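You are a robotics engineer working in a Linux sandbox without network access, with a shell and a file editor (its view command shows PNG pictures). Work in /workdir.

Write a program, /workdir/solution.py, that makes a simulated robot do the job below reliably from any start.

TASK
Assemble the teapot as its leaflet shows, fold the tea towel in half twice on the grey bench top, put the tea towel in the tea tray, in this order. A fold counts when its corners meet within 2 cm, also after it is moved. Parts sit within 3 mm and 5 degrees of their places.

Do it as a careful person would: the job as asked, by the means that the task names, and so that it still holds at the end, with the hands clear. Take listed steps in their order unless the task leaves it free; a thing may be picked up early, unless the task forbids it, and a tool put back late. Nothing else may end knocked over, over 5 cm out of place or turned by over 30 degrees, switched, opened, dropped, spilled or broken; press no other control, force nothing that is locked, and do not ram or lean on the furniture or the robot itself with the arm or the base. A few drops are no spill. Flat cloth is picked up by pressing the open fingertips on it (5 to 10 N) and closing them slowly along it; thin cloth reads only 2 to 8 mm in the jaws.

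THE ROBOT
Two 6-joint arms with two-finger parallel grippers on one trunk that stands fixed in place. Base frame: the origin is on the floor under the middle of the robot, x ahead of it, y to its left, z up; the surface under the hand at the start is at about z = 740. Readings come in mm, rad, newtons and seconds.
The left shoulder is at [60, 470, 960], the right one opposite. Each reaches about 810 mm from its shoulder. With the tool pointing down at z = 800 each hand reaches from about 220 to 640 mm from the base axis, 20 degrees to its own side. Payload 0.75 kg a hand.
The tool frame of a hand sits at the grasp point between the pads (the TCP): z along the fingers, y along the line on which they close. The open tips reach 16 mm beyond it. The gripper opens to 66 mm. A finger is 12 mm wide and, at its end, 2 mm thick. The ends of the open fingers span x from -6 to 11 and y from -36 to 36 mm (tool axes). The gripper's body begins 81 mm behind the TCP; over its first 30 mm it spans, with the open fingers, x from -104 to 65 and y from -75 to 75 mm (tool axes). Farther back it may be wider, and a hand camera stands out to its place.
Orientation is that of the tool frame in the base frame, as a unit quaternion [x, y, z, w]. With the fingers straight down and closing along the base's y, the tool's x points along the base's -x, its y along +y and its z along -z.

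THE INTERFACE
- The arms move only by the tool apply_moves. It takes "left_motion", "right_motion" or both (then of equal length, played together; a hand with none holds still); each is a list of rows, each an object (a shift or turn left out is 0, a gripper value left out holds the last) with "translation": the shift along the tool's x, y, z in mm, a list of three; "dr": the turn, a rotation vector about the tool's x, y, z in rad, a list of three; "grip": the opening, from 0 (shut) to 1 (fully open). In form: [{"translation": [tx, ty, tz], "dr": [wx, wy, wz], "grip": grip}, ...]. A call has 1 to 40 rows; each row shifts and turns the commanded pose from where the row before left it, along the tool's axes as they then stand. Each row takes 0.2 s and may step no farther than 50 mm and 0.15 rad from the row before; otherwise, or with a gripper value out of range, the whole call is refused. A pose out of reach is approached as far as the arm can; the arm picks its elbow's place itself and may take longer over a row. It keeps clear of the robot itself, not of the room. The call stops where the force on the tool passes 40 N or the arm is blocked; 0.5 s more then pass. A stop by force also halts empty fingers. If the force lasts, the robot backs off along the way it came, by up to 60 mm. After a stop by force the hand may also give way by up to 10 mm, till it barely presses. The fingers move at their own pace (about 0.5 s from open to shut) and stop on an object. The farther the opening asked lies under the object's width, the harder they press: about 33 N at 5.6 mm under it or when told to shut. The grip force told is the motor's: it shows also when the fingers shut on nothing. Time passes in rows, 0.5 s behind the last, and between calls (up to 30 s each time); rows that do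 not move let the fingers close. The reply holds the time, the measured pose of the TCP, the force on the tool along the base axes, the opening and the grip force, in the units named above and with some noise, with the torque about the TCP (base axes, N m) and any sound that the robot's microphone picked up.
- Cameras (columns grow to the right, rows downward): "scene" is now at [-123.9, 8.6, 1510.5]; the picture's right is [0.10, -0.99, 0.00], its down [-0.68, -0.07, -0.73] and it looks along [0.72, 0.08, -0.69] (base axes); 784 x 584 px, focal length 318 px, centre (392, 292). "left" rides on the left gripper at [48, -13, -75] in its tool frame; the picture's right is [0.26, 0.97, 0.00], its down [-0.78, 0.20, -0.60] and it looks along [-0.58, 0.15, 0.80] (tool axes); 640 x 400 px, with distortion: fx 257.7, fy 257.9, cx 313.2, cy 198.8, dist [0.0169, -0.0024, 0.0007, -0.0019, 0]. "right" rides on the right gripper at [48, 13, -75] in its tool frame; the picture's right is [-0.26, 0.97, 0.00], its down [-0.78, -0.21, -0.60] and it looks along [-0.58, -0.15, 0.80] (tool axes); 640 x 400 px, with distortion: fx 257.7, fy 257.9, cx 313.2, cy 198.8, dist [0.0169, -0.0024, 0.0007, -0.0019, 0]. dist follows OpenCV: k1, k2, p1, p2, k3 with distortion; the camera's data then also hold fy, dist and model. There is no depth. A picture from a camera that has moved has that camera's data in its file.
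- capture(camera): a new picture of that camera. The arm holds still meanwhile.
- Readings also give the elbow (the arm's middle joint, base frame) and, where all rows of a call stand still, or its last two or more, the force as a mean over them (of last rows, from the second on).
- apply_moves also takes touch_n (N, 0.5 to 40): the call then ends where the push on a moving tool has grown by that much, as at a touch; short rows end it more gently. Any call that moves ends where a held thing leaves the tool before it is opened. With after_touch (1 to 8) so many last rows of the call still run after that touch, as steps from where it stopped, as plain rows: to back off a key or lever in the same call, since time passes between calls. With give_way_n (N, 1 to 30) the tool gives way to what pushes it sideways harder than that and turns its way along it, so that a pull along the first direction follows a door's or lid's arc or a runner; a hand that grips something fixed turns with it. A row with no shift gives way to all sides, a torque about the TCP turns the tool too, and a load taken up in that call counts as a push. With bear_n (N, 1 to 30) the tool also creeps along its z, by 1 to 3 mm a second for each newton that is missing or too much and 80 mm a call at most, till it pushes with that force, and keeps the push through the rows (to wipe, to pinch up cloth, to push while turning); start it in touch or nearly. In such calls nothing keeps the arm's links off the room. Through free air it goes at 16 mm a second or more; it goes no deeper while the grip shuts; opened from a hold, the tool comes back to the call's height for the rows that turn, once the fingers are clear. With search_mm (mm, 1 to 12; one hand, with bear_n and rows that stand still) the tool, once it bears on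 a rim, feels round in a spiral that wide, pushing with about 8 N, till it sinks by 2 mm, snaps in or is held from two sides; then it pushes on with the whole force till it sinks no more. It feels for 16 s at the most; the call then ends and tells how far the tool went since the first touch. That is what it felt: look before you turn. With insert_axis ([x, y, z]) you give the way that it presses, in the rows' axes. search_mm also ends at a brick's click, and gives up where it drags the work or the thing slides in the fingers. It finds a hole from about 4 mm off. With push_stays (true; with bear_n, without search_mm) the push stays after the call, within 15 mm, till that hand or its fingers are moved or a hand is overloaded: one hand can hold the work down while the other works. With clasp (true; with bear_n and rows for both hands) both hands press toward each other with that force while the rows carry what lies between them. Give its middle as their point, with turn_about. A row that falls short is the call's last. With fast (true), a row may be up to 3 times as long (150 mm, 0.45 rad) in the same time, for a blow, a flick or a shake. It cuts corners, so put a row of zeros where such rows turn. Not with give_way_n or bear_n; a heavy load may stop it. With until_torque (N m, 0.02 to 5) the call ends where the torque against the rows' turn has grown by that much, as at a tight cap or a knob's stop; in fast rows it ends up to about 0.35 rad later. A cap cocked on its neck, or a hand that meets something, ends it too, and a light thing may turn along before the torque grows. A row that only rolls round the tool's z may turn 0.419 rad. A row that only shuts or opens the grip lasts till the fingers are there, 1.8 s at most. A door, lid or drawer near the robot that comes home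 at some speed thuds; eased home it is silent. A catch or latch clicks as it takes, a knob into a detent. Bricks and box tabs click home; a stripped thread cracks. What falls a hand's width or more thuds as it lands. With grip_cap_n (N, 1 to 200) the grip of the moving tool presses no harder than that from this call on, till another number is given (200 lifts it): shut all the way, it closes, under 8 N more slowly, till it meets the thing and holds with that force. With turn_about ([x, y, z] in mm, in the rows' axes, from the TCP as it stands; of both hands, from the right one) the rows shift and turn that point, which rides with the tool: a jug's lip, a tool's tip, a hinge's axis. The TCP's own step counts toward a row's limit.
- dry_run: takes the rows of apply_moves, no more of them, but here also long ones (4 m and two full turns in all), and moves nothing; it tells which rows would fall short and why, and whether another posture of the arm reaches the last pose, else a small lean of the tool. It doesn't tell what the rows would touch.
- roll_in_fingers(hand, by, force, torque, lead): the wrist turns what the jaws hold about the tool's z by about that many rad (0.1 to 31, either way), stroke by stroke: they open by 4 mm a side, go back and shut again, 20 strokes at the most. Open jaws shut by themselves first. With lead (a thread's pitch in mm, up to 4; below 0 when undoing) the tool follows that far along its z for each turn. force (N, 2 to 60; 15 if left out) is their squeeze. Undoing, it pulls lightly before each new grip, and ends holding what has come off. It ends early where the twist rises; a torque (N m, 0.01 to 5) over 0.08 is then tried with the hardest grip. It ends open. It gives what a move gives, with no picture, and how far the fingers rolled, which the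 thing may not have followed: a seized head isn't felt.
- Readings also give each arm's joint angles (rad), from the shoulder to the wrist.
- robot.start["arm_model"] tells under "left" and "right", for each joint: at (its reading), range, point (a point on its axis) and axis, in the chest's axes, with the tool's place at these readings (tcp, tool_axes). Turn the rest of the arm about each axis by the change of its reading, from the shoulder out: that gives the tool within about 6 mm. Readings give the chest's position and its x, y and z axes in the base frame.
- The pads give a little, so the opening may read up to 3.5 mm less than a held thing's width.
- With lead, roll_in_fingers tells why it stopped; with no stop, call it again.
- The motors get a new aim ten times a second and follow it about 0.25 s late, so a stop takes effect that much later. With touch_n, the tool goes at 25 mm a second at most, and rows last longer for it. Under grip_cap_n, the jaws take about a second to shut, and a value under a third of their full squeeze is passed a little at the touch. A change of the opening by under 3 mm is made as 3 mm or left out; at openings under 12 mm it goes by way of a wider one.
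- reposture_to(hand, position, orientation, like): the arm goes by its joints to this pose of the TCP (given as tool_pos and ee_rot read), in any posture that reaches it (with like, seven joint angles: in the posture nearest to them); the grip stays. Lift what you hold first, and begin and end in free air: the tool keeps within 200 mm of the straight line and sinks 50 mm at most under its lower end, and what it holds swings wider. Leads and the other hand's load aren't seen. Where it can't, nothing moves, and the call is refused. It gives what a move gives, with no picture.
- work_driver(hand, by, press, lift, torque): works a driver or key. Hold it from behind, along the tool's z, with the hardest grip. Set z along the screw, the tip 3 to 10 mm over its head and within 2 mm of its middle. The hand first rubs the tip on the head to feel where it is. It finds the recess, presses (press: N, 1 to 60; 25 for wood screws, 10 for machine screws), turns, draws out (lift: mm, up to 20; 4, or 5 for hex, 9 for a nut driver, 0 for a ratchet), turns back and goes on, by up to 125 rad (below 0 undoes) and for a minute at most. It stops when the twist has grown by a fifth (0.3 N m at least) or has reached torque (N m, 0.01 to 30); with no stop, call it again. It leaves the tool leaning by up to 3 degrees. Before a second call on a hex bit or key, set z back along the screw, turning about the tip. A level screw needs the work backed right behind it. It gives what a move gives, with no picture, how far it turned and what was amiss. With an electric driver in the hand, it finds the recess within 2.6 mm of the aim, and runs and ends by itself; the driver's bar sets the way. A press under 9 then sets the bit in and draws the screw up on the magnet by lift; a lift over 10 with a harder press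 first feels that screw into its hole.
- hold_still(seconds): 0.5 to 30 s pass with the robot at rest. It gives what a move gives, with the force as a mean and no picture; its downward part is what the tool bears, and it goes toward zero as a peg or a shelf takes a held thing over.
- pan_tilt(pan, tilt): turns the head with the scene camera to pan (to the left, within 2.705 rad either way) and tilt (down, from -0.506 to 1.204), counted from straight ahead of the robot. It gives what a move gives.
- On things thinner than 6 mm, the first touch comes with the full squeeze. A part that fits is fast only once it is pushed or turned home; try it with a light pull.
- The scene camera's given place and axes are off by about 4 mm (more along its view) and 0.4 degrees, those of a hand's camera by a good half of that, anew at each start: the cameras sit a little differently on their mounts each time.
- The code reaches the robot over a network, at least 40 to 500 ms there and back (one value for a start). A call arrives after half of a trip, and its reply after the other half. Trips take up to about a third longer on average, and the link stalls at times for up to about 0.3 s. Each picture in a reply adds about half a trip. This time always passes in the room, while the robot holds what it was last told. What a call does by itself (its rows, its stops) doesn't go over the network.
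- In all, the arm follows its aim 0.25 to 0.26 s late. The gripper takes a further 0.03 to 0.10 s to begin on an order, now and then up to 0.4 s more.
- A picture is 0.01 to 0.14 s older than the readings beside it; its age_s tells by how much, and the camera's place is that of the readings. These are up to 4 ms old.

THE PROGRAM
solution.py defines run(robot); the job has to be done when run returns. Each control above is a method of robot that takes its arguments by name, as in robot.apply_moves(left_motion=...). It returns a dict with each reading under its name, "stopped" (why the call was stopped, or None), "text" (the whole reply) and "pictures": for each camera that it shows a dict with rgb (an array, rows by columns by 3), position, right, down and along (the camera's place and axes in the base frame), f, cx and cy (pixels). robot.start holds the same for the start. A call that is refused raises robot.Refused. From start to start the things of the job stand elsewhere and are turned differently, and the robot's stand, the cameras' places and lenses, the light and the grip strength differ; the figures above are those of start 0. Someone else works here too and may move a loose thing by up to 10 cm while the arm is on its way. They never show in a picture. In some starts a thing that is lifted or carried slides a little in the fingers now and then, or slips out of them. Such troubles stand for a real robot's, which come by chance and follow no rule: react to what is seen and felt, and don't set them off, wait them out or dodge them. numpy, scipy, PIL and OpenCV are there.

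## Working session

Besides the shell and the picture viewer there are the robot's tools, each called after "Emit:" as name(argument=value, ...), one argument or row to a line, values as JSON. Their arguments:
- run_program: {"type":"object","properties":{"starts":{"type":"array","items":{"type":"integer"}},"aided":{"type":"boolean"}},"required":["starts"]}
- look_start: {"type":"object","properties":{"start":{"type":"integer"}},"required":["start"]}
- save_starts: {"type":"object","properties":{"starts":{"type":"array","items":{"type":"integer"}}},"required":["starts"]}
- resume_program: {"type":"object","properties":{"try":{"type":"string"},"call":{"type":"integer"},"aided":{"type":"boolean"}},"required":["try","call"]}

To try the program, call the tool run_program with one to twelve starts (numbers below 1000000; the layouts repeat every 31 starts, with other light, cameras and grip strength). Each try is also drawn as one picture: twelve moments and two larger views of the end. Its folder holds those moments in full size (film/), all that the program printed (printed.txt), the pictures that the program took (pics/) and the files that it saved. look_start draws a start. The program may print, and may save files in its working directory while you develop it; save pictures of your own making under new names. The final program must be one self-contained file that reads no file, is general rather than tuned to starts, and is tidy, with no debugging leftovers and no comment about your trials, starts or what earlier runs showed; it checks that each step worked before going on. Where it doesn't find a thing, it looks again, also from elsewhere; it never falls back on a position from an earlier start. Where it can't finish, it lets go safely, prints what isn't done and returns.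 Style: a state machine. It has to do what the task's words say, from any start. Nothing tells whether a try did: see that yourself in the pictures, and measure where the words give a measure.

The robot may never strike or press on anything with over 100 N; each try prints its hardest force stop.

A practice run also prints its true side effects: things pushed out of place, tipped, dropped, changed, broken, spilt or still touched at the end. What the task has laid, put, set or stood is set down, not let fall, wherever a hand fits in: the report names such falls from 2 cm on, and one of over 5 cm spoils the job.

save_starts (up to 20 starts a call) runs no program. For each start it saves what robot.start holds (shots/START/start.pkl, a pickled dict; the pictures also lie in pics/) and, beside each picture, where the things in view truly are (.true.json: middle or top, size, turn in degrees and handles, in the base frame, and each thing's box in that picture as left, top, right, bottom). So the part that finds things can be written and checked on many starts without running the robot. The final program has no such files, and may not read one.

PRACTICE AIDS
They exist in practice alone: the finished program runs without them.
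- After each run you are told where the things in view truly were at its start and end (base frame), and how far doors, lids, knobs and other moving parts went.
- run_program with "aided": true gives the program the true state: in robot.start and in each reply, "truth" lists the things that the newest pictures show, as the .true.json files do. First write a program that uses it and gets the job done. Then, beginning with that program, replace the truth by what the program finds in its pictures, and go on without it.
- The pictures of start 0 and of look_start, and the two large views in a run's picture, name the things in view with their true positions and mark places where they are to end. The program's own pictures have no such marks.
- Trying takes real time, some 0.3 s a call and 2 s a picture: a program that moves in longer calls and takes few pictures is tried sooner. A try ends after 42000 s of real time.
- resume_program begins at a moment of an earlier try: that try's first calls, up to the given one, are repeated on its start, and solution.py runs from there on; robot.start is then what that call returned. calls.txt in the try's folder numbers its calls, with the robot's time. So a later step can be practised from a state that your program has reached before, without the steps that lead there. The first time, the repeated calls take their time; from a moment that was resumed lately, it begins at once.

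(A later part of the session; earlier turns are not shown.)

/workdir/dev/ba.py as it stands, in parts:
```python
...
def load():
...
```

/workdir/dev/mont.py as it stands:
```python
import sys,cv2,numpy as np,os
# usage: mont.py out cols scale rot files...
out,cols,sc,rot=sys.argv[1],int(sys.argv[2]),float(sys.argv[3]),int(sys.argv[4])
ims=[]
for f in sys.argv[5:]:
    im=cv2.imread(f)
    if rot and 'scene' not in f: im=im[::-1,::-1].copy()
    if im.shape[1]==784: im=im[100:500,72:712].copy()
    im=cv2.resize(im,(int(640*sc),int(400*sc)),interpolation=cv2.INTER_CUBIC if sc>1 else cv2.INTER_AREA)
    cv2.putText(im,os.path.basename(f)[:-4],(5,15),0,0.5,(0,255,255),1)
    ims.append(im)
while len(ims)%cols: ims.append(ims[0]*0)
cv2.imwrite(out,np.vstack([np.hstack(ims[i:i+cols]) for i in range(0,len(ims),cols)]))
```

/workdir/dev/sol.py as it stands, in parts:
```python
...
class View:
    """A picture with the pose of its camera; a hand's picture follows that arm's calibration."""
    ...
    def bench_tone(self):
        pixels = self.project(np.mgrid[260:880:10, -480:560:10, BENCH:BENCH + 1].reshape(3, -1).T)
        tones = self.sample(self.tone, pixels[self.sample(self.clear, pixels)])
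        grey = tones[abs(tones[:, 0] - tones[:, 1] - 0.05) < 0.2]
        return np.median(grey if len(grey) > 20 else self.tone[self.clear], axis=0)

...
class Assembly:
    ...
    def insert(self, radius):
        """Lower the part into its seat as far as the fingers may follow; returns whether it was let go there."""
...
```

Emit:
save_starts(
  starts=[2000,2001,2002,2003,2004,2005,2006,2007,2008,2009,2010,2011,2012,2013,2014,2015,2016,2017,2018,2019],
)

```text
shots/2000: start.pkl, pics/000_scene.true.json, pics/000_right.true.json, pics/000_left.true.json
shots/2001: start.pkl, pics/000_scene.true.json, pics/000_right.true.json, pics/000_left.true.json
shots/2002: start.pkl, pics/000_scene.true.json, pics/000_right.true.json, pics/000_left.true.json
shots/2003: start.pkl, pics/000_scene.true.json, pics/000_right.true.json, pics/000_left.true.json
shots/2004: start.pkl, pics/000_scene.true.json, pics/000_right.true.json, pics/000_left.true.json
shots/2005: start.pkl, pics/000_scene.true.json, pics/000_right.true.json, pics/000_left.true.json
shots/2006: start.pkl, pics/000_scene.true.json, pics/000_right.true.json, pics/000_left.true.json
shots/2007: start.pkl, pics/000_scene.true.json, pics/000_right.true.json, pics/000_left.true.json
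shots/2008: start.pkl, pics/000_scene.true.json, pics/000_right.true.json, pics/000_left.true.json
shots/2009: start.pkl, pics/000_scene.true.json, pics/000_right.true.json, pics/000_left.true.json
shots/2010: start.pkl, pics/000_scene.true.json, pics/000_right.true.json, pics/000_left.true.json
shots/2011: start.pkl, pics/000_scene.true.json, pics/000_right.true.json, pics/000_left.true.json
shots/2012: start.pkl, pics/000_scene.true.json, pics/000_right.true.json, pics/000_left.true.json
shots/2013: start.pkl, pics/000_scene.true.json, pics/000_right.true.json, pics/000_left.true.json
shots/2014: start.pkl, pics/000_scene.true.json, pics/000_right.true.json, pics/000_left.true.json
shots/2015: start.pkl, pics/000_scene.true.json, pics/000_right.true.json, pics/000_left.true.json
shots/2016: start.pkl, pics/000_scene.true.json, pics/000_right.true.json, pics/000_left.true.json
shots/2017: start.pkl, pics/000_scene.true.json, pics/000_right.true.json, pics/000_left.true.json
shots/2018: start.pkl, pics/000_scene.true.json, pics/000_right.true.json, pics/000_left.true.json
shots/2019: start.pkl, pics/000_scene.true.json, pics/000_right.true.json, pics/000_left.true.json
```

```bash
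cd /workdir && cat > dev/tone_t.py <<'E'
import sys,json,glob;sys.path.insert(0,'/workdir/dev')
from sol import *
def pic(f):
    d=json.load(open(f[:-4]+'.json'));d['rgb']=cv2.imread(f)[...,::-1];return d
for run in sys.argv[1:]:
    F=sorted(glob.glob(run+'/pics/*_scene.png'))
    print(run,[(int((np.exp(View(pic(f)).bench_tone())-25).mean()),int(pic(f)['rgb'].mean()),int(np.median(pic(f)['rgb']))) for f in F[:6]])
E
python dev/tone_t.py runs/116_start1076 runs/077_start280 runs/078_start297 runs/079_start307 runs/116_start1083 runs/099_start1045 runs/088_start1014 shots/20??; cat runs/116_start1076/pics/005_scene.json; python dev/mont.py /tmp/m.png 3 0.6 0 runs/116_start1076/pics/000_scene.png runs/116_start1076/pics/008_scene.png runs/116_start1076/pics/011_scene.png runs/099_start1045/pics/005_scene.png runs/116_start1076/pics/000_left.png runs/116_start1076/pics/000_right.png
```

```text
runs/116_start1076 [(252, 192, 187), (252, 198, 241), (251, 195, 211), (251, 197, 238), (251, 198, 238), (251, 195, 211)]
runs/077_start280 [(192, 145, 129), (194, 160, 180), (183, 151, 170), (184, 151, 172), (184, 151, 172), (186, 152, 173)]
runs/078_start297 [(184, 145, 128), (183, 153, 168), (176, 146, 162), (176, 146, 162), (177, 146, 163), (177, 146, 163)]
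runs/079_start307 [(104, 91, 104), (108, 91, 101), (109, 91, 102), (108, 91, 102), (109, 91, 102), (109, 91, 102)]
runs/116_start1083 [(103, 92, 98), (113, 92, 97), (111, 90, 95), (111, 90, 95), (112, 91, 97), (113, 91, 99)]
runs/099_start1045 [(120, 111, 123), (131, 112, 120), (132, 110, 120), (133, 111, 122), (133, 111, 122), (133, 111, 122)]
runs/088_start1014 [(119, 91, 79), (115, 96, 100), (109, 91, 94), (111, 91, 95), (112, 91, 97), (113, 91, 97)]
shots/2000 [(135, 102, 83)]
shots/2001 [(146, 112, 91)]
shots/2002 [(165, 123, 102)]
shots/2003 [(132, 97, 85)]
shots/2004 [(136, 109, 98)]
shots/2005 [(133, 101, 90)]
shots/2006 [(155, 118, 106)]
shots/2007 [(129, 107, 100)]
shots/2008 [(146, 111, 91)]
shots/2009 [(139, 106, 88)]
shots/2010 [(151, 123, 119)]
shots/2011 [(118, 94, 82)]
shots/2012 [(130, 111, 96)]
shots/2013 [(104, 96, 108)]
shots/2014 [(136, 115, 94)]
shots/2015 [(129, 107, 114)]
shots/2016 [(131, 112, 101)]
shots/2017 [(136, 105, 90)]
shots/2018 [(135, 104, 95)]
shots/2019 [(137, 119, 125)]
{"position": [-129.7, 3.9, 1500.6], "right": [0.0504, -0.9987, 0.0], "down": [-0.7698, -0.0388, -0.6371], "along": [0.6363, 0.0321, -0.7708], "f": 321.9, "cx": 392.0, "cy": 292.0, "age_s": 0.077}
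```

View /tmp/m.png

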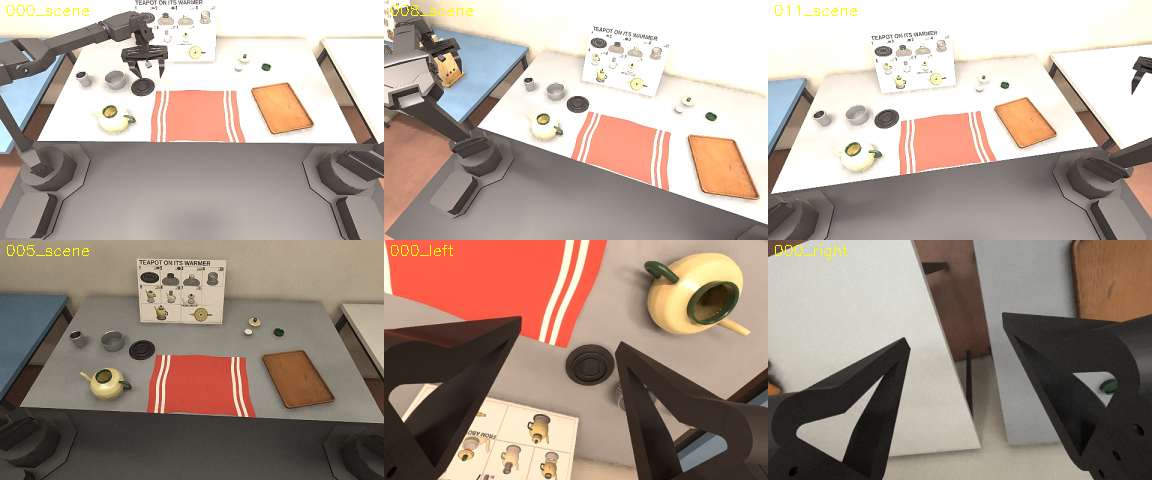

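```bash
cd /workdir && cat > dev/bright_t.py <<'E'
import glob,cv2,numpy as np
R={r.split('start')[1]:r for r in sorted(glob.glob('runs/*_start*'))}
R.update({r[6:]:r for r in glob.glob('shots/*')})
for cam in('scene','left','right'):
    A=[]
    for s,r in R.items():
        im=cv2.imread(f'{r}/pics/000_{cam}.png')
        if im is not None: A.append((int(im.mean()),s))
    A.sort();print(cam,len(A),A[:6],A[-10:],np.percentile([a[0] for a in A],[5,25,50,75,95]))
E
python dev/bright_t.py; grep -n "colour\|likeness\|\.tone\|\.smooth" src/*.py | grep -v "^src/20\|^src/50"; cat src/30_parts.py
```

```text
scene 236 [(86, '3'), (90, '1064'), (91, '1014'), (91, '1067'), (91, '1069'), (91, '191')] [(134, '1018'), (134, '240'), (135, '284'), (137, '19'), (138, '217'), (139, '35'), (141, '192'), (145, '280'), (145, '297'), (192, '1076')] [ 94. 102. 108. 119. 132.]
left 236 [(74, '1051'), (74, '2015'), (76, '1065'), (77, '190'), (78, '1024'), (87, '1002')] [(131, '17'), (132, '19'), (132, '234'), (133, '269'), (134, '2002'), (135, '217'), (135, '6'), (136, '1030'), (136, '1082'), (155, '2')] [ 90.  100.  107.5 117.  129.5]
right 236 [(80, '300'), (85, '1083'), (85, '121'), (85, '309'), (86, '118'), (86, '2007')] [(142, '1067'), (143, '312'), (144, '116'), (144, '200'), (146, '1019'), (147, '2010'), (148, '1031'), (150, '2005'), (151, '197'), (180, '126')] [ 89.   101.   111.   121.   139.25]
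src/30_parts.py:4:    """A round part, given by its section (radius, height) and recognised by outline and colour.
src/30_parts.py:7:    patches: circles (radius, height) on it, each with its colour against the bench.
src/30_parts.py:49:        """Visible points on the patches, and their colours."""
src/30_parts.py:52:        colours = np.repeat([colour for _, _, colour in self.patches], len(circle), axis=0)
src/30_parts.py:54:        return points[shown], colours[shown]
src/30_parts.py:123:        """Slide the part to where outline and colours match best, within so many pixels."""
src/30_parts.py:126:        swatches, colours = self.part.swatches((view.eye - self.foot) @ self.axes)
src/30_parts.py:141:        misfit = length(np.nan_to_num(view.sample(view.colour, spots) - colours[shown]) / spread)
src/80_cloth.py:41:    shade = view.colour_at(points) @ [0, 1, -1]
src/80_cloth.py:46:    """Points round the largest patch of the towel's colour, taken to lie at this height."""
src/85_folding.py:267:        self.smooth(packet)
# ---------------------------------------------------------------- the teapot's parts

class Part:
    """A round part, given by its section (radius, height) and recognised by outline and colour.

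    creases: corners of the section that show as lines even where they are no silhouette.
    patches: circles (radius, height) on it, each with its colour against the bench.
    """

    def __init__(self, name, section, creases, patches):
        self.name, self.creases, self.patches = name, creases, patches
        self.section = np.array(section, float)
        self.radius, self.height = self.section.max(0)
        solid = np.zeros((420, 280), np.uint8)
        cv2.fillPoly(solid, [np.rint((self.section + [0, 2]) * 4).astype(np.int32)], 1)
        self.solid = cv2.erode(solid, np.ones((3, 3))) > 0

    def hides(self, points, eye):
        """Which of the points the part hides from the eye, all in its own frame."""
        rays = unit(eye - points)
        first = np.maximum(((UP * self.height / 2 - points) * rays).sum(1) - 70, 1.2)
        spots = points[:, None] + rays[:, None] * (first[:, None] + np.arange(140))[..., None]
        return self.solid[np.clip(spots[..., 2] * 4 + 8.5, 0, 419).astype(int),
                          np.minimum(length(spots[..., :2]) * 4 + 0.5, 279).astype(int)].any(1)

    def outline(self, eye, step):
        """Points on the lines that show from the eye, and points just ahead of them on those lines."""
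        far = length(eye[:2]) + 1e-6
        sides = np.roll(self.section, -1, 0) - self.section
        found = []
        for index, (r, z) in enumerate(self.section):
            (dr0, dz0), (dr, dz) = sides[index - 1], sides[index]
            if r == 0:
                continue
            angles = np.linspace(-np.pi, np.pi, int(2 * np.pi * r / step) + 4, endpoint=False)
            below, above = [b * (far * np.cos(angles) - r) > a * (eye[2] - z) for a, b in ((dr0, dz0), (dr, dz))]
            shown = (below != above) & (dr0 * dz > dz0 * dr) | below & above & (index in self.creases)
            found += [[(r, z, angle), (r, z, angle + 0.01)] for angle in angles[shown]]
            cosine = (r + dr / dz * (eye[2] - z)) / far if dz > 0 else 1
            count = int(np.hypot(dr, dz) / step + 0.5) if abs(cosine) < 0.95 else 0
            found += [[(r + dr * t, z + dz * t, sign * np.arccos(cosine)) for t in np.add(k, (0.5, 0.6)) / count]
                      for k in range(count) for sign in (1, -1)]
        r, z, angle = np.array(found).T
        points, ahead = np.stack([r * np.cos(angle + bearing(eye)), r * np.sin(angle + bearing(eye)), z], -1)
        shown = ~self.hides(points, eye)
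        return points[shown], ahead[shown]

    def swatches(self, eye):
        """Visible points on the patches, and their colours."""
        circle = np.array([direction(angle) for angle in np.arange(12) * 30 * DEG])
        points = np.concatenate([r * circle + z * UP for r, z, _ in self.patches])
        colours = np.repeat([colour for _, _, colour in self.patches], len(circle), axis=0)
        shown = ~self.hides(points, eye)
        return points[shown], colours[shown]


BLACK, WHITE, GREEN, CREAM = (-0.87, 0.02, 0.0), (0.38, 0.02, 0.04), (-0.83, -0.22, 0.19), (0.19, 0.07, 0.26)
STEEL = -0.35, np.nan, -0.01    # It mirrors the towel, so its redness tells nothing.
BASE = Part("warmer base",
            [(0, 0), (59.9, 0), (59.9, 4.5), (58.4, 6), (45, 6), (45, 11.5), (43.5, 13), (41, 13), (41, 6), (28, 6),
             (28, 11), (26, 11), (24.6, 9.5), (24.6, 6), (0, 6)],
            [6, 7, 10, 11], [(55, 6, BLACK), (34, 6, BLACK)])
DISH = Part("candle dish", [(0, 0), (23.9, 0), (23.9, 13), (21.1, 13), (19.6, 11.5), (19.6, 4), (0, 4)],
            [2, 4, 5], [(22.5, 13, GREEN), (12, 4, GREEN)])
TEALIGHT = Part("tealight", [(0, 0), (19, 0), (18.5, 16), (0, 16)], [2], [(11, 16, WHITE)])
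RING = Part("warmer ring", [(45.6, 1.5), (47, 0), (48.9, 0), (48.9, 45), (47.1, 45), (45.6, 43.5)],
            [3, 5], [(49, 22, STEEL), (45.5, 30, STEEL)])
TEAPOT = Part("teapot",
              [(0, 0), (45, 0), (45, 6), (51.4, 6), (60.3, 22.9), (61.4, 39.5), (60.8, 50.6), (53.2, 67.5),
               (40, 75.4), (28.9, 80.2), (28.9, 92), (25.9, 92), (25.9, 78.2), (50, 50), (40, 10), (0, 10)],
              [9], [(47, 71.5, CREAM), (57, 60, CREAM)])
STRAINER = Part("strainer",
                [(0, 0), (24.5, 0), (24.5, 55), (29, 55), (29, 65.9), (27.9, 67), (23.5, 67), (22, 65.4), (22, 3),
                 (0, 3)],
                [4, 7], [(24.5, 25, STEEL), (21.5, 50, BLACK), (29, 61, STEEL)])
LID = Part("lid",
           [(0, 0), (19, 0), (19, 8), (29.8, 8), (29.8, 10), (25.7, 14), (8.7, 14), (8.7, 28.6), (5.4, 32), (0, 32)],
           [6], [(20, 14, CREAM), (4, 32, GREEN)])
PARTS = [BASE, DISH, TEALIGHT, RING, TEAPOT, STRAINER, LID]
UPRIGHT = np.eye(3)
FALLEN = 85.3 * DEG     # the strainer's tilt when it lies on its side
GOOD_MATCH, FAIR_MATCH = 0.42, 0.27


class Sighting:
    """A part's pose as one picture shows it. screens holds the poses of parts that may hide it."""

    def __init__(self, view, part, pose, screens=None):
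        self.view, self.part, self.screens = view, part, screens or {}
        self.eye, self.camera_axes = view.eye, view.axes
        self.foot, self.axes = pose
        self.merit = self.share = 0.0

    @property
    def distance(self):
        return length(self.view.eye - self.foot)

    @property
    def middle(self):
        return self.foot + self.axes[:, 2] * self.part.height / 2

    @property
    def tilt(self):
        return np.arccos(min(self.axes[2, 2], 1))

    def unscreened(self, points):
        shown = np.ones(len(points), bool)
        for part, (foot, axes) in self.screens.items():
            if part is not self.part:
                shown &= ~part.hides((points - foot) @ axes, (self.view.eye - foot) @ axes)
        return shown

    def lines(self):
        """The outline's points, their pixels and the normals there."""
        step = max(2 * self.distance / self.view.focal[0], self.part.radius / 12)
        outline = self.part.outline((self.view.eye - self.foot) @ self.axes, step)
        points, ahead = self.foot + np.array(outline) @ self.axes.T
        shown = self.unscreened(points)
        pixels = self.view.project(points[shown])
        return points[shown], pixels, normals_of(pixels, self.view.project(ahead[shown]))

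    def search(self, reach):
        """Slide the part to where outline and colours match best, within so many pixels."""
        view = self.view
        points, pixels, normals = self.lines()
        swatches, colours = self.part.swatches((view.eye - self.foot) @ self.axes)
        swatches = self.foot + swatches @ self.axes.T
        shown = self.unscreened(swatches)
        if len(points) < 10 or not shown.any():
            self.merit = self.share = 0.0
            return self
        shifts = np.mgrid[-reach:reach + 1, -reach:reach + 1].reshape(2, -1, 1).transpose(1, 2, 0)

        def mean_in_view(values, spots):
            clear = view.sample(view.clear, spots)
            return (values * clear).mean(1) / np.maximum(clear.mean(1), 0.45)

        match = view.sample(view.grain, pixels + shifts) * (normals @ [1, -1j]) ** 2
        spots = view.project(swatches[shown]) + shifts
        spread = [0.7, 0.22, 0.22] if view.arm else [0.4, 0.13, 0.13]
        misfit = length(np.nan_to_num(view.sample(view.colour, spots) - colours[shown]) / spread)
        merit = mean_in_view(match.real, pixels + shifts) * np.sqrt(mean_in_view(1 / (1 + misfit ** 2), spots))
        best = merit.argmax()
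        self.merit, self.share = merit[best], view.sample(view.clear, pixels + shifts[best]).mean()
        if self.merit > 0 and reach:
            middle = points.mean(0)
            self.foot = self.foot + view.cast(view.project(middle) + shifts[best], middle[2]) - middle
        return self

    def refine(self, rise=0.3, tip=0.2 * DEG):
        """Fit the outline to the edges. rise and tip: how far height and tilt may be off."""
        view = self.view
        stiffness = np.diag(1 / np.array([20, 20, rise, tip, tip]) ** 2)
        total = np.zeros(5)
        for reach in (4, 3, 3, 2, 2) if self.distance < 300 else (3, 2, 2, 2):
            points, pixels, normals = self.lines()
            clear = view.sample(view.clear, pixels)
            if clear.sum() < 10:
                break
            gaps, weights = view.nearest_edges(pixels, normals, reach)
            weights *= clear * 10 / clear.sum() / (1 + (3 * gaps / reach) ** 2)
            pivot = self.middle
            motions = [*np.eye(3), *(np.cross(axis, points - pivot) for axis in self.axes.T[:2])]
            slopes = np.array([((view.project(points + motion / 1000) - pixels) * normals).sum(1) * 1000
                               for motion in motions])
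            step = np.linalg.solve(slopes * weights @ slopes.T + stiffness, slopes * weights @ gaps - stiffness @ total)
            total += step
            turn = rot(self.axes[:, :2] @ step[3:])
            self.foot, self.axes = pivot + step[:3] + turn @ (self.foot - pivot), turn @ self.axes
        return self.search(0)

    def crispness(self):
        """The merit, weighed by how exactly the outline lies on edges."""
        _, pixels, normals = self.lines()
        clear = self.view.sample(self.view.clear, pixels)
        if clear.sum() < 10:
            return 0.0
        gaps, weights = self.view.nearest_edges(pixels, normals, 2)
        return self.merit * (weights / (1 + (2 * gaps) ** 2))[clear].mean()


def likeliest(view, part, guesses, reach, stray, screens=None):
    """The best sighting that grows out of these (pose, odds); stray is how far it may move from its guess."""
    def score(pose, odds):
        seen = Sighting(view, part, pose, screens).search(reach).refine(0.6, 0.5 * DEG)
        return (seen.crispness() + 0.04) * odds / (1 + (length(seen.foot - pose[0]) / stray) ** 2), seen

    scores = [score(*guess) for guess in guesses]
    dbg("likeliest", [round(100 * s[0]) for s in scores])  #DBG
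    return max(scores, key=lambda scored: scored[0])[1]


def as_held(view, part, hold, slides, swings):
    """The part in the fingers, which may have slid by so many mm or swung by so many degrees from its hold."""
    tips, axes = tips_of(view.tool), view.tool[1]
    guesses = []
    for slide, swing in product((0, *slides), (0, *swings)):
        swung = axes @ rot_y(swing * DEG)
        pose = tips + swung @ (hold[0] - FINGERTIP) - slide * UP, swung @ hold[1]
        guesses.append((pose, (0.7 if slide else 1) * (0.6 if swing else 1)))
    return likeliest(view, part, guesses, 5, 3.0)


def fallen_poses(middle, count):
    """The strainer lying on its side over a point, in so many directions."""
    turns = [rot_z(2 * np.pi * k / count) @ rot_y(FALLEN) for k in range(count)]
    return [(middle + 27 * UP - STRAINER.height / 2 * axes[:, 2], axes) for axes in turns][ WARN:0@0.450] global loadsave.cpp:275 findDecoder imread_('runs/055_start40/pics/000_scene.png'): can't open/read file: check file path/integrity
[ WARN:0@0.454] global loadsave.cpp:275 findDecoder imread_('runs/054_start42/pics/000_scene.png'): can't open/read file: check file path/integrity
[ WARN:0@0.454] global loadsave.cpp:275 findDecoder imread_('runs/050_start44/pics/000_scene.png'): can't open/read file: check file path/integrity
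[ WARN:0@0.454] global loadsave.cpp:275 findDecoder imread_('runs/050_start58/pics/000_scene.png'): can't open/read file: check file path/integrity
[ WARN:0@0.556] global loadsave.cpp:275 findDecoder imread_('runs/055_start41/pics/000_scene.png'): can't open/read file: check file path/integrity
[ WARN:0@0.557] global loadsave.cpp:275 findDecoder imread_('runs/057_start43/pics/000_scene.png'): can't open/read file: check file path/integrity
[ WARN:0@0.558] global loadsave.cpp:275 findDecoder imread_('runs/055_start45/pics/000_scene.png'): can't open/read file: check file path/integrity
[ WARN:0@0.558] global loadsave.cpp:275 findDecoder imread_('runs/057_start46/pics/000_scene.png'): can't open/read file: check file path/integrity
[ WARN:0@0.558] global loadsave.cpp:275 findDecoder imread_('runs/057_start47/pics/000_scene.png'): can't open/read file: check file path/integrity
[ WARN:0@0.558] global loadsave.cpp:275 findDecoder imread_('runs/057_start48/pics/000_scene.png'): can't open/read file: check file path/integrity
[ WARN:0@0.558] global loadsave.cpp:275 findDecoder imread_('runs/057_start49/pics/000_scene.png'): can't open/read file: check file path/integrity
[ WARN:0@0.558] global loadsave.cpp:275 findDecoder imread_('runs/057_start50/pics/000_scene.png'): can't open/read file: check file path/integrity
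[ WARN:0@0.558] global loadsave.cpp:275 findDecoder imread_('runs/057_start51/pics/000_scene.png'): can't open/read file: check file path/integrity
[ WARN:0@0.558] global loadsave.cpp:275 findDecoder imread_('runs/057_start52/pics/000_scene.png'): can't open/read file: check file path/integrity
[ WARN:0@0.558] global loadsave.cpp:275 findDecoder imread_('runs/057_start53/pics/000_scene.png'): can't open/read file: check file path/integrity
[ WARN:0@0.558] global loadsave.cpp:275 findDecoder imread_('runs/057_start54/pics/000_scene.png'): can't open/read file: check file path/integrity
[ WARN:0@0.558] global loadsave.cpp:275 findDecoder imread_('runs/057_start59/pics/000_scene.png'): can't open/read file: check file path/integrity
[ WARN:0@0.558] global loadsave.cpp:275 findDecoder imread_('runs/057_start60/pics/000_scene.png'): can't open/read file: check file path/integrity
[ WARN:0@0.558] global loadsave.cpp:275 findDecoder imread_('runs/058_start62/pics/000_scene.png'): can't open/read file: check file path/integrity
[ WARN:0@0.558] global loadsave.cpp:275 findDecoder imread_('runs/058_start66/pics/000_scene.png'): can't open/read file: check file path/integrity
[ WARN:0@0.558] global loadsave.cpp:275 findDecoder imread_('runs/058_start67/pics/000_scene.png'): can't open/read file: check file path/integrity
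[ WARN:0@0.558] global loadsave.cpp:275 findDecoder imread_('runs/058_start68/pics/000_scene.png'): can't open/read file: check file path/integrity
[ WARN:0@0.558] global loadsave.cpp:275 findDecoder imread_('runs/058_start69/pics/000_scene.png'): can't open/read file: check file path/integrity
[ WARN:0@0.558] global loadsave.cpp:275 findDecoder imread_('runs/058_start73/pics/000_scene.png'): can't open/read file: check file path/integrity
[ WARN:0@0.558] global loadsave.cpp:275 findDecoder imread_('runs/058_start74/pics/000_scene.png'): can't open/read file: check file path/integrity
[ WARN:0@0.558] global loadsave.cpp:275 findDecoder imread_('runs/058_start76/pics/000_scene.png'): can't open/read file: check file path/integrity
[ WARN:0@0.558] global loadsave.cpp:275 findDecoder imread_('runs/058_start77/pics/000_scene.png'): can't open/read file: check file path/integrity
[ WARN:0@0.558] global loadsave.cpp:275 findDecoder imread_('runs/058_start78/pics/000_scene.png'): can't open/read file: check file path/integrity
[ WARN:0@0.558] global loadsave.cpp:275 findDecoder imread_('runs/058_start82/pics/000_scene.png'): can't open/read file: check file path/integrity
[ WARN:0@0.558] global loadsave.cpp:275 findDecoder imread_('runs/058_start90/pics/000_scene.png'): can't open/read file: check file path/integrity
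[ WARN:0@0.558] global loadsave.cpp:275 findDecoder imread_('runs/059_start100/pics/000_scene.png'): can't open/read file: check file path/integrity
[ WARN:0@0.558] global loadsave.cpp:275 findDecoder imread_('runs/059_start101/pics/000_scene.png'): can't open/read file: check file path/integrity
[ WARN:0@0.558] global loadsave.cpp:275 findDecoder imread_('runs/059_start102/pics/000_scene.png'): can't open/read file: check file path/integrity
[ WARN:0@0.558] global loadsave.cpp:275 findDecoder imread_('runs/059_start103/pics/000_scene.png'): can't open/read file: check file path/integrity
[ WARN:0@0.558] global loadsave.cpp:275 findDecoder imread_('runs/059_start104/pics/000_scene.png'): can't open/read file: check file path/integrity
[ WARN:0@0.558] global loadsave.cpp:275 findDecoder imread_('runs/059_start93/pics/000_scene.png'): can't open/read file: check file path/integrity
[ WARN:0@0.558] global loadsave.cpp:275 findDecoder imread_('runs/059_start94/pics/000_scene.png'): can't open/read file: check file path/integrity
[ WARN:0@0.558] global loadsave.cpp:275 findDecoder imread_('runs/059_start95/pics/000_scene.png'): can't open/read file: check file path/integrity
[ WARN:0@0.558] global loadsave.cpp:275 findDecoder imread_('runs/059_start96/pics/000_scene.png'): can't open/read file: check file path/integrity
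[ WARN:0@0.558] global loadsave.cpp:275 findDecoder imread_('runs/059_start97/pics/000_scene.png'): can't open/read file: check file path/integrity
[ WARN:0@0.558] global loadsave.cpp:275 findDecoder imread_('runs/059_start98/pics/000_scene.png'): can't open/read file: check file path/integrity
[ WARN:0@0.558] global loadsave.cpp:275 findDecoder imread_('runs/059_start99/pics/000_scene.png'): can't open/read file: check file path/integrity
[ WARN:0@1.342] global loadsave.cpp:275 findDecoder imread_('runs/067_start129/pics/000_scene.png'): can't open/read file: check file path/integrity
[ WARN:0@1.401] global loadsave.cpp:275 findDecoder imread_('runs/075_start218/pics/000_scene.png'): can't open/read file: check file path/integrity
[ WARN:0@1.473] global loadsave.cpp:275 findDecoder imread_('runs/073_start233/pics/000_scene.png'): can't open/read file: check file path/integrity
[ WARN:0@1.498] global loadsave.cpp:275 findDecoder imread_('runs/074_start235/pics/000_scene.png'): can't open/read file: check file path/integrity
[ WARN:0@2.024] global loadsave.cpp:275 findDecoder imread_('runs/094_start295/pics/000_scene.png'): can't open/read file: check file path/integrity
[ WARN:0@3.188] global loadsave.cpp:275 findDecoder imread_('runs/096_start335/pics/000_scene.png'): can't open/read file: check file path/integrity
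[ WARN:0@3.840] global loadsave.cpp:275 findDecoder imread_('runs/113_start1053/pics/000_scene.png'): can't open/read file: check file path/integrity
[ WARN:0@3.861] global loadsave.cpp:275 findDecoder imread_('runs/112_start1055/pics/000_scene.png'): can't open/read file: check file path/integrity
[ WARN:0@5.270] global loadsave.cpp:275 findDecoder imread_('runs/055_start40/pics/000_left.png'): can't open/read file: check file path/integrity
[ WARN:0@5.270] global loadsave.cpp:275 findDecoder imread_('runs/054_start42/pics/000_left.png'): can't open/read file: check file path/integrity
[ WARN:0@5.271] global loadsave.cpp:275 findDecoder imread_('runs/050_start44/pics/000_left.png'): can't open/read file: check file path/integrity
[ WARN:0@5.271] global loadsave.cpp:275 findDecoder imread_('runs/050_start58/pics/000_left.png'): can't open/read file: check file path/integrity
[ WARN:0@5.343] global loadsave.cpp:275 findDecoder imread_('runs/055_start41/pics/000_left.png'): can't open/read file: check file path/integrity
[ WARN:0@5.343] global loadsave.cpp:275 findDecoder imread_('runs/057_start43/pics/000_left.png'): can't open/read file: check file path/integrity
[ WARN:0@5.343] global loadsave.cpp:275 findDecoder imread_('runs/055_start45/pics/000_left.png'): can't open/read file: check file path/integrity
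[ WARN:0@5.343] global loadsave.cpp:275 findDecoder imread_('runs/057_start46/pics/000_left.png'): can't open/read file: check file path/integrity
[ WARN:0@5.343] global loadsave.cpp:275 findDecoder imread_('runs/057_start47/pics/000_left.png'): can't open/read file: check file path/integrity
< truncated lines 60-93 >
[ WARN:0@5.930] global loadsave.cpp:275 findDecoder imread_('runs/075_start218/pics/000_left.png'): can't open/read file: check file path/integrity
[ WARN:0@5.968] global loadsave.cpp:275 findDecoder imread_('runs/073_start233/pics/000_left.png'): can't open/read file: check file path/integrity
[ WARN:0@5.979] global loadsave.cpp:275 findDecoder imread_('runs/074_start235/pics/000_left.png'): can't open/read file: check file path/integrity
[ WARN:0@6.325] global loadsave.cpp:275 findDecoder imread_('runs/094_start295/pics/000_left.png'): can't open/read file: check file path/integrity
[ WARN:0@7.049] global loadsave.cpp:275 findDecoder imread_('runs/096_start335/pics/000_left.png'): can't open/read file: check file path/integrity
[ WARN:0@7.491] global loadsave.cpp:275 findDecoder imread_('runs/113_start1053/pics/000_left.png'): can't open/read file: check file path/integrity
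[ WARN:0@7.504] global loadsave.cpp:275 findDecoder imread_('runs/112_start1055/pics/000_left.png'): can't open/read file: check file path/integrity
[ WARN:0@8.632] global loadsave.cpp:275 findDecoder imread_('runs/055_start40/pics/000_right.png'): can't open/read file: check file path/integrity
[ WARN:0@8.632] global loadsave.cpp:275 findDecoder imread_('runs/054_start42/pics/000_right.png'): can't open/read file: check file path/integrity
[ WARN:0@8.632] global loadsave.cpp:275 findDecoder imread_('runs/050_start44/pics/000_right.png'): can't open/read file: check file path/integrity
[ WARN:0@8.632] global loadsave.cpp:275 findDecoder imread_('runs/050_start58/pics/000_right.png'): can't open/read file: check file path/integrity
[ WARN:0@8.676] global loadsave.cpp:275 findDecoder imread_('runs/055_start41/pics/000_right.png'): can't open/read file: check file path/integrity
[ WARN:0@8.676] global loadsave.cpp:275 findDecoder imread_('runs/057_start43/pics/000_right.png'): can't open/read file: check file path/integrity
[ WARN:0@8.676] global loadsave.cpp:275 findDecoder imread_('runs/055_start45/pics/000_right.png'): can't open/read file: check file path/integrity
[ WARN:0@8.676] global loadsave.cpp:275 findDecoder imread_('runs/057_start46/pics/000_right.png'): can't open/read file: check file path/integrity
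[ WARN:0@8.676] global loadsave.cpp:275 findDecoder imread_('runs/057_start47/pics/000_right.png'): can't open/read file: check file path/integrity
[ WARN:0@8.676] global loadsave.cpp:275 findDecoder imread_('runs/057_start48/pics/000_right.png'): can't open/read file: check file path/integrity
[ WARN:0@8.676] global loadsave.cpp:275 findDecoder imread_('runs/057_start49/pics/000_right.png'): can't open/read file: check file path/integrity
[ WARN:0@8.676] global loadsave.cpp:275 findDecoder imread_('runs/057_start50/pics/000_right.png'): can't open/read file: check file path/integrity
[ WARN:0@8.676] global loadsave.cpp:275 findDecoder imread_('runs/057_start51/pics/000_right.png'): can't open/read file: check file path/integrity
[ WARN:0@8.676] global loadsave.cpp:275 findDecoder imread_('runs/057_start52/pics/000_right.png'): can't open/read file: check file path/integrity
[ WARN:0@8.676] global loadsave.cpp:275 findDecoder imread_('runs/057_start53/pics/000_right.png'): can't open/read file: check file path/integrity
[ WARN:0@8.676] global loadsave.cpp:275 findDecoder imread_('runs/057_start54/pics/000_right.png'): can't open/read file: check file path/integrity
[ WARN:0@8.676] global loadsave.cpp:275 findDecoder imread_('runs/057_start59/pics/000_right.png'): can't open/read file: check file path/integrity
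[ WARN:0@8.676] global loadsave.cpp:275 findDecoder imread_('runs/057_start60/pics/000_right.png'): can't open/read file: check file path/integrity
[ WARN:0@8.676] global loadsave.cpp:275 findDecoder imread_('runs/058_start62/pics/000_right.png'): can't open/read file: check file path/integrity
[ WARN:0@8.676] global loadsave.cpp:275 findDecoder imread_('runs/058_start66/pics/000_right.png'): can't open/read file: check file path/integrity
[ WARN:0@8.676] global loadsave.cpp:275 findDecoder imread_('runs/058_start67/pics/000_right.png'): can't open/read file: check file path/integrity
[ WARN:0@8.676] global loadsave.cpp:275 findDecoder imread_('runs/058_start68/pics/000_right.png'): can't open/read file: check file path/integrity
[ WARN:0@8.676] global loadsave.cpp:275 findDecoder imread_('runs/058_start69/pics/000_right.png'): can't open/read file: check file path/integrity
[ WARN:0@8.676] global loadsave.cpp:275 findDecoder imread_('runs/058_start73/pics/000_right.png'): can't open/read file: check file path/integrity
[ WARN:0@8.676] global loadsave.cpp:275 findDecoder imread_('runs/058_start74/pics/000_right.png'): can't open/read file: check file path/integrity
[ WARN:0@8.676] global loadsave.cpp:275 findDecoder imread_('runs/058_start76/pics/000_right.png'): can't open/read file: check file path/integrity
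[ WARN:0@8.676] global loadsave.cpp:275 findDecoder imread_('runs/058_start77/pics/000_right.png'): can't open/read file: check file path/integrity
[ WARN:0@8.676] global loadsave.cpp:275 findDecoder imread_('runs/058_start78/pics/000_right.png'): can't open/read file: check file path/integrity
[ WARN:0@8.676] global loadsave.cpp:275 findDecoder imread_('runs/058_start82/pics/000_right.png'): can't open/read file: check file path/integrity
[ WARN:0@8.676] global loadsave.cpp:275 findDecoder imread_('runs/058_start90/pics/000_right.png'): can't open/read file: check file path/integrity
[ WARN:0@8.676] global loadsave.cpp:275 findDecoder imread_('runs/059_start100/pics/000_right.png'): can't open/read file: check file path/integrity
[ WARN:0@8.676] global loadsave.cpp:275 findDecoder imread_('runs/059_start101/pics/000_right.png'): can't open/read file: check file path/integrity
[ WARN:0@8.676] global loadsave.cpp:275 findDecoder imread_('runs/059_start102/pics/000_right.png'): can't open/read file: check file path/integrity
[ WARN:0@8.676] global loadsave.cpp:275 findDecoder imread_('runs/059_start103/pics/000_right.png'): can't open/read file: check file path/integrity
[ WARN:0@8.676] global loadsave.cpp:275 findDecoder imread_('runs/059_start104/pics/000_right.png'): can't open/read file: check file path/integrity
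[ WARN:0@8.676] global loadsave.cpp:275 findDecoder imread_('runs/059_start93/pics/000_right.png'): can't open/read file: check file path/integrity
[ WARN:0@8.676] global loadsave.cpp:275 findDecoder imread_('runs/059_start94/pics/000_right.png'): can't open/read file: check file path/integrity
[ WARN:0@8.676] global loadsave.cpp:275 findDecoder imread_('runs/059_start95/pics/000_right.png'): can't open/read file: check file path/integrity
[ WARN:0@8.676] global loadsave.cpp:275 findDecoder imread_('runs/059_start96/pics/000_right.png'): can't open/read file: check file path/integrity
[ WARN:0@8.676] global loadsave.cpp:275 findDecoder imread_('runs/059_start97/pics/000_right.png'): can't open/read file: check file path/integrity
[ WARN:0@8.676] global loadsave.cpp:275 findDecoder imread_('runs/059_start98/pics/000_right.png'): can't open/read file: check file path/integrity
[ WARN:0@8.676] global loadsave.cpp:275 findDecoder imread_('runs/059_start99/pics/000_right.png'): can't open/read file: check file path/integrity
[ WARN:0@9.044] global loadsave.cpp:275 findDecoder imread_('runs/067_start129/pics/000_right.png'): can't open/read file: check file path/integrity
[ WARN:0@9.069] global loadsave.cpp:275 findDecoder imread_('runs/075_start218/pics/000_right.png'): can't open/read file: check file path/integrity
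[ WARN:0@9.106] global loadsave.cpp:275 findDecoder imread_('runs/073_start233/pics/000_right.png'): can't open/read file: check file path/integrity
[ WARN:0@9.119] global loadsave.cpp:275 findDecoder imread_('runs/074_start235/pics/000_right.png'): can't open/read file: check file path/integrity
[ WARN:0@9.445] global loadsave.cpp:275 findDecoder imread_('runs/094_start295/pics/000_right.png'): can't open/read file: check file path/integrity
[ WARN:0@10.117] global loadsave.cpp:275 findDecoder imread_('runs/096_start335/pics/000_right.png'): can't open/read file: check file path/integrity
[ WARN:0@10.427] global loadsave.cpp:275 findDecoder imread_('runs/113_start1053/pics/000_right.png'): can't open/read file: check file path/integrity
[ WARN:0@10.439] global loadsave.cpp:275 findDecoder imread_('runs/112_start1055/pics/000_right.png'): can't open/read file: check file path/integrity
```

```bash
cd /workdir && cat src/80_cloth.py
```

```text
# ---------------------------------------------------------------- seeing the towel

FLAT, STRIP, PACKET = (402.0, 282.0), (402.0, 134.0), (196.0, 136.0)


class Cloth(namedtuple("Cloth", "middle angle size ridge splay", defaults=[0.0, 0.0])):
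    """The towel as a rectangle. ridge: how much of its length is rucked up; splay: how far its layers fan out.

    Seen along its angle, the first crease is its left side and the second its near end.
    """

    @property
    def along(self):
        return direction(self.angle)

    @property
    def across(self):
        return direction(self.angle + np.pi / 2)

    def point(self, along, across, height=0.0):
        return self.middle + along * self.along + across * self.across + height * UP

    def corner(self, along, across):
        return self.point(along * self.size[0] / 2, across * self.size[1] / 2)

    def shifted(self, by):
        return self._replace(middle=self.middle + at_height(by, 0))

    def is_near(self, other, distance, angle):
        return (length(self.middle - other.middle) < distance and abs(wrap(self.angle - other.angle)) < angle
                and self.ridge < 6)

    def clearance(self, points):
        """The distance to the nearest of the points; below zero where one lies under the cloth."""
        beyond = abs((points - self.middle) @ rot_z(self.angle))[:, :2] - np.array(self.size) / 2
        return (length(np.maximum(beyond, 0)) + np.minimum(beyond.max(1), 0)).min()


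def redness(view, points):
    """How much the towel's red shows at a grid of points, from -1 to 1, and 0 where they are hidden."""
    shade = view.colour_at(points) @ [0, 1, -1]
    return (np.clip(shade / 0.25 - 1, -1, 1) * view.shows(points)).astype(np.float32)


def towel_outline(view, height):
    """Points round the largest patch of the towel's colour, taken to lie at this height."""
    grid = np.mgrid[200:900:2, -680:680:2, height:height + 0.5][..., 0].transpose(1, 2, 0)
    red = cv2.morphologyEx((redness(view, grid) > 0.2).astype(np.uint8), cv2.MORPH_OPEN, np.ones((3, 3)))
    outlines = cv2.findContours(cv2.morphologyEx(red, cv2.MORPH_CLOSE, np.ones((27, 27))), cv2.RETR_EXTERNAL,
                                cv2.CHAIN_APPROX_NONE)[0]
    if not outlines:
        raise StepFailed("the tea towel is not to be seen")
    columns, rows = max(outlines, key=cv2.contourArea)[:, 0].T
    return grid[rows, columns]


def find_towel(view, bench, angle):
    """The towel in the shape that its outline has, facing the nearer way to this angle."""
    floor = TRAY_FLOOR if inset(bench.tray, towel_outline(view, BENCH + 4).mean(0)) > 25 else BENCH
    points = towel_outline(view, floor + 4)[:, :2].astype(np.float32)
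    middle, sides, turn = cv2.minAreaRect(points)
    turn = (turn + 90 * (sides[0] < sides[1])) * DEG
    filled = cv2.contourArea(points) / (np.prod(sides) + 1)
    dbg("SEE", np.array(middle), turn / DEG, np.array(sides), filled)  #DBG
    for size in (FLAT, STRIP, PACKET):
        cloth = Cloth(at_height(middle, floor + CLOTH), angle + wrap(turn - angle, np.pi), size)
        excess = np.sort(sides)[::-1] - size
        if size == FLAT and points[:, 0].min() < SIGHT_LINE[0, 0]:
            hidden = np.clip(6 - excess[1], 0, 60)
            cloth, excess = cloth.shifted(-hidden / 2 * cloth.across), excess + [0, hidden]
        if size == STRIP:
            cloth = cloth._replace(ridge=np.clip(3 - excess[0], 0, 60))
        if filled > 0.7 and excess.min() + cloth.ridge > -25 and excess.max() < 60:
            return cloth._replace(splay=min(sides) - FLAT[1] / 2)
    raise StepFailed("the tea towel does not lie smooth")


def find_corner(view, cloth, along, across, reach=30, height=1.0, least=0.55):
    """The cloth moved so that this corner of it lies where the picture shows it."""
    deep, wide, margin = 20, 45, 12
    wedge = np.pad(np.ones((deep, wide), np.float32), (margin, 0), constant_values=-1)
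    steps = np.mgrid[-reach - margin:reach + deep, -reach - margin:reach + wide].transpose(1, 2, 0) + 0.5
    inward = np.array([-along * cloth.along, -across * cloth.across])
    red = redness(view, cloth.corner(along, across) + height * UP + steps @ inward)
    _, merit, _, spot = cv2.minMaxLoc(cv2.matchTemplate(red, wedge, cv2.TM_CCORR) / wedge.size)
    best = cloth.shifted((np.array(spot[::-1]) - reach) @ inward)
    dbg_corner(merit, best, cloth, along, across)  #DBG
    if merit < least:
        raise StepFailed("a corner of the tea towel is not where it was")
    return best


def find_middle(view, cloth, along, reach=30):
    """A point midway between the long edges, going by those of them that show at this end."""
    steps, shifts = np.mgrid[0:110:2, -reach - 2:reach + 3].transpose(1, 2, 0), []
    for across in (1, -1):
        inward = np.array([-along * cloth.along, -across * cloth.across])
        red = redness(view, cloth.corner(along, across) + UP + steps @ inward)
        rise = np.mean(np.maximum(red[:, 4:], 0) * np.maximum(-red[:, :-4], 0), axis=0)
        if rise.max() > 0.05:
            shifts.append((np.convolve(rise, np.ones(5), "same").argmax() - reach) * inward[1])
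    if not shifts:
        raise StepFailed("the edges of the tea towel are not where they should be")
    return cloth.middle + np.mean(shifts, axis=0)
```

```bash
cd /workdir && python - <<'E'
import cv2,numpy as np
a=cv2.imread('runs/116_start1076/pics/005_scene.png');b=cv2.imread('runs/099_start1045/pics/005_scene.png')
print(a[320:340,390:420].mean((0,1)),b[215*5//3+10:215*5//3+30,330:360].mean((0,1)))
c=np.clip(b*2.0,0,255).astype(np.uint8)
cv2.imwrite('/tmp/m.png',np.vstack([cv2.resize(x[y:y+170,200:560],None,fx=2.6,fy=2.6,interpolation=cv2.INTER_CUBIC) for x,y in((a,130),(c,30))]))
print(a[200,305:322,1],a[160,305:322,1],a[138:150,380,1],a[236:250,380,1],sep='\n')
E
```

```text
[136.76       162.37166667 254.74666667] [108.65833333 128.595      207.40166667]
[209 205 204 202 200 198 197 198 197 191 152 255 255 255 255 255 255]
[255 255 255 255 255 255 254 254 255 255 255 255  40 255 255 255 255]
[254 254 255 255 255 255 255 255 255 255 255 255]
[255 255 254 255 255 255 249 226 246 240 246 251 250 254]
```

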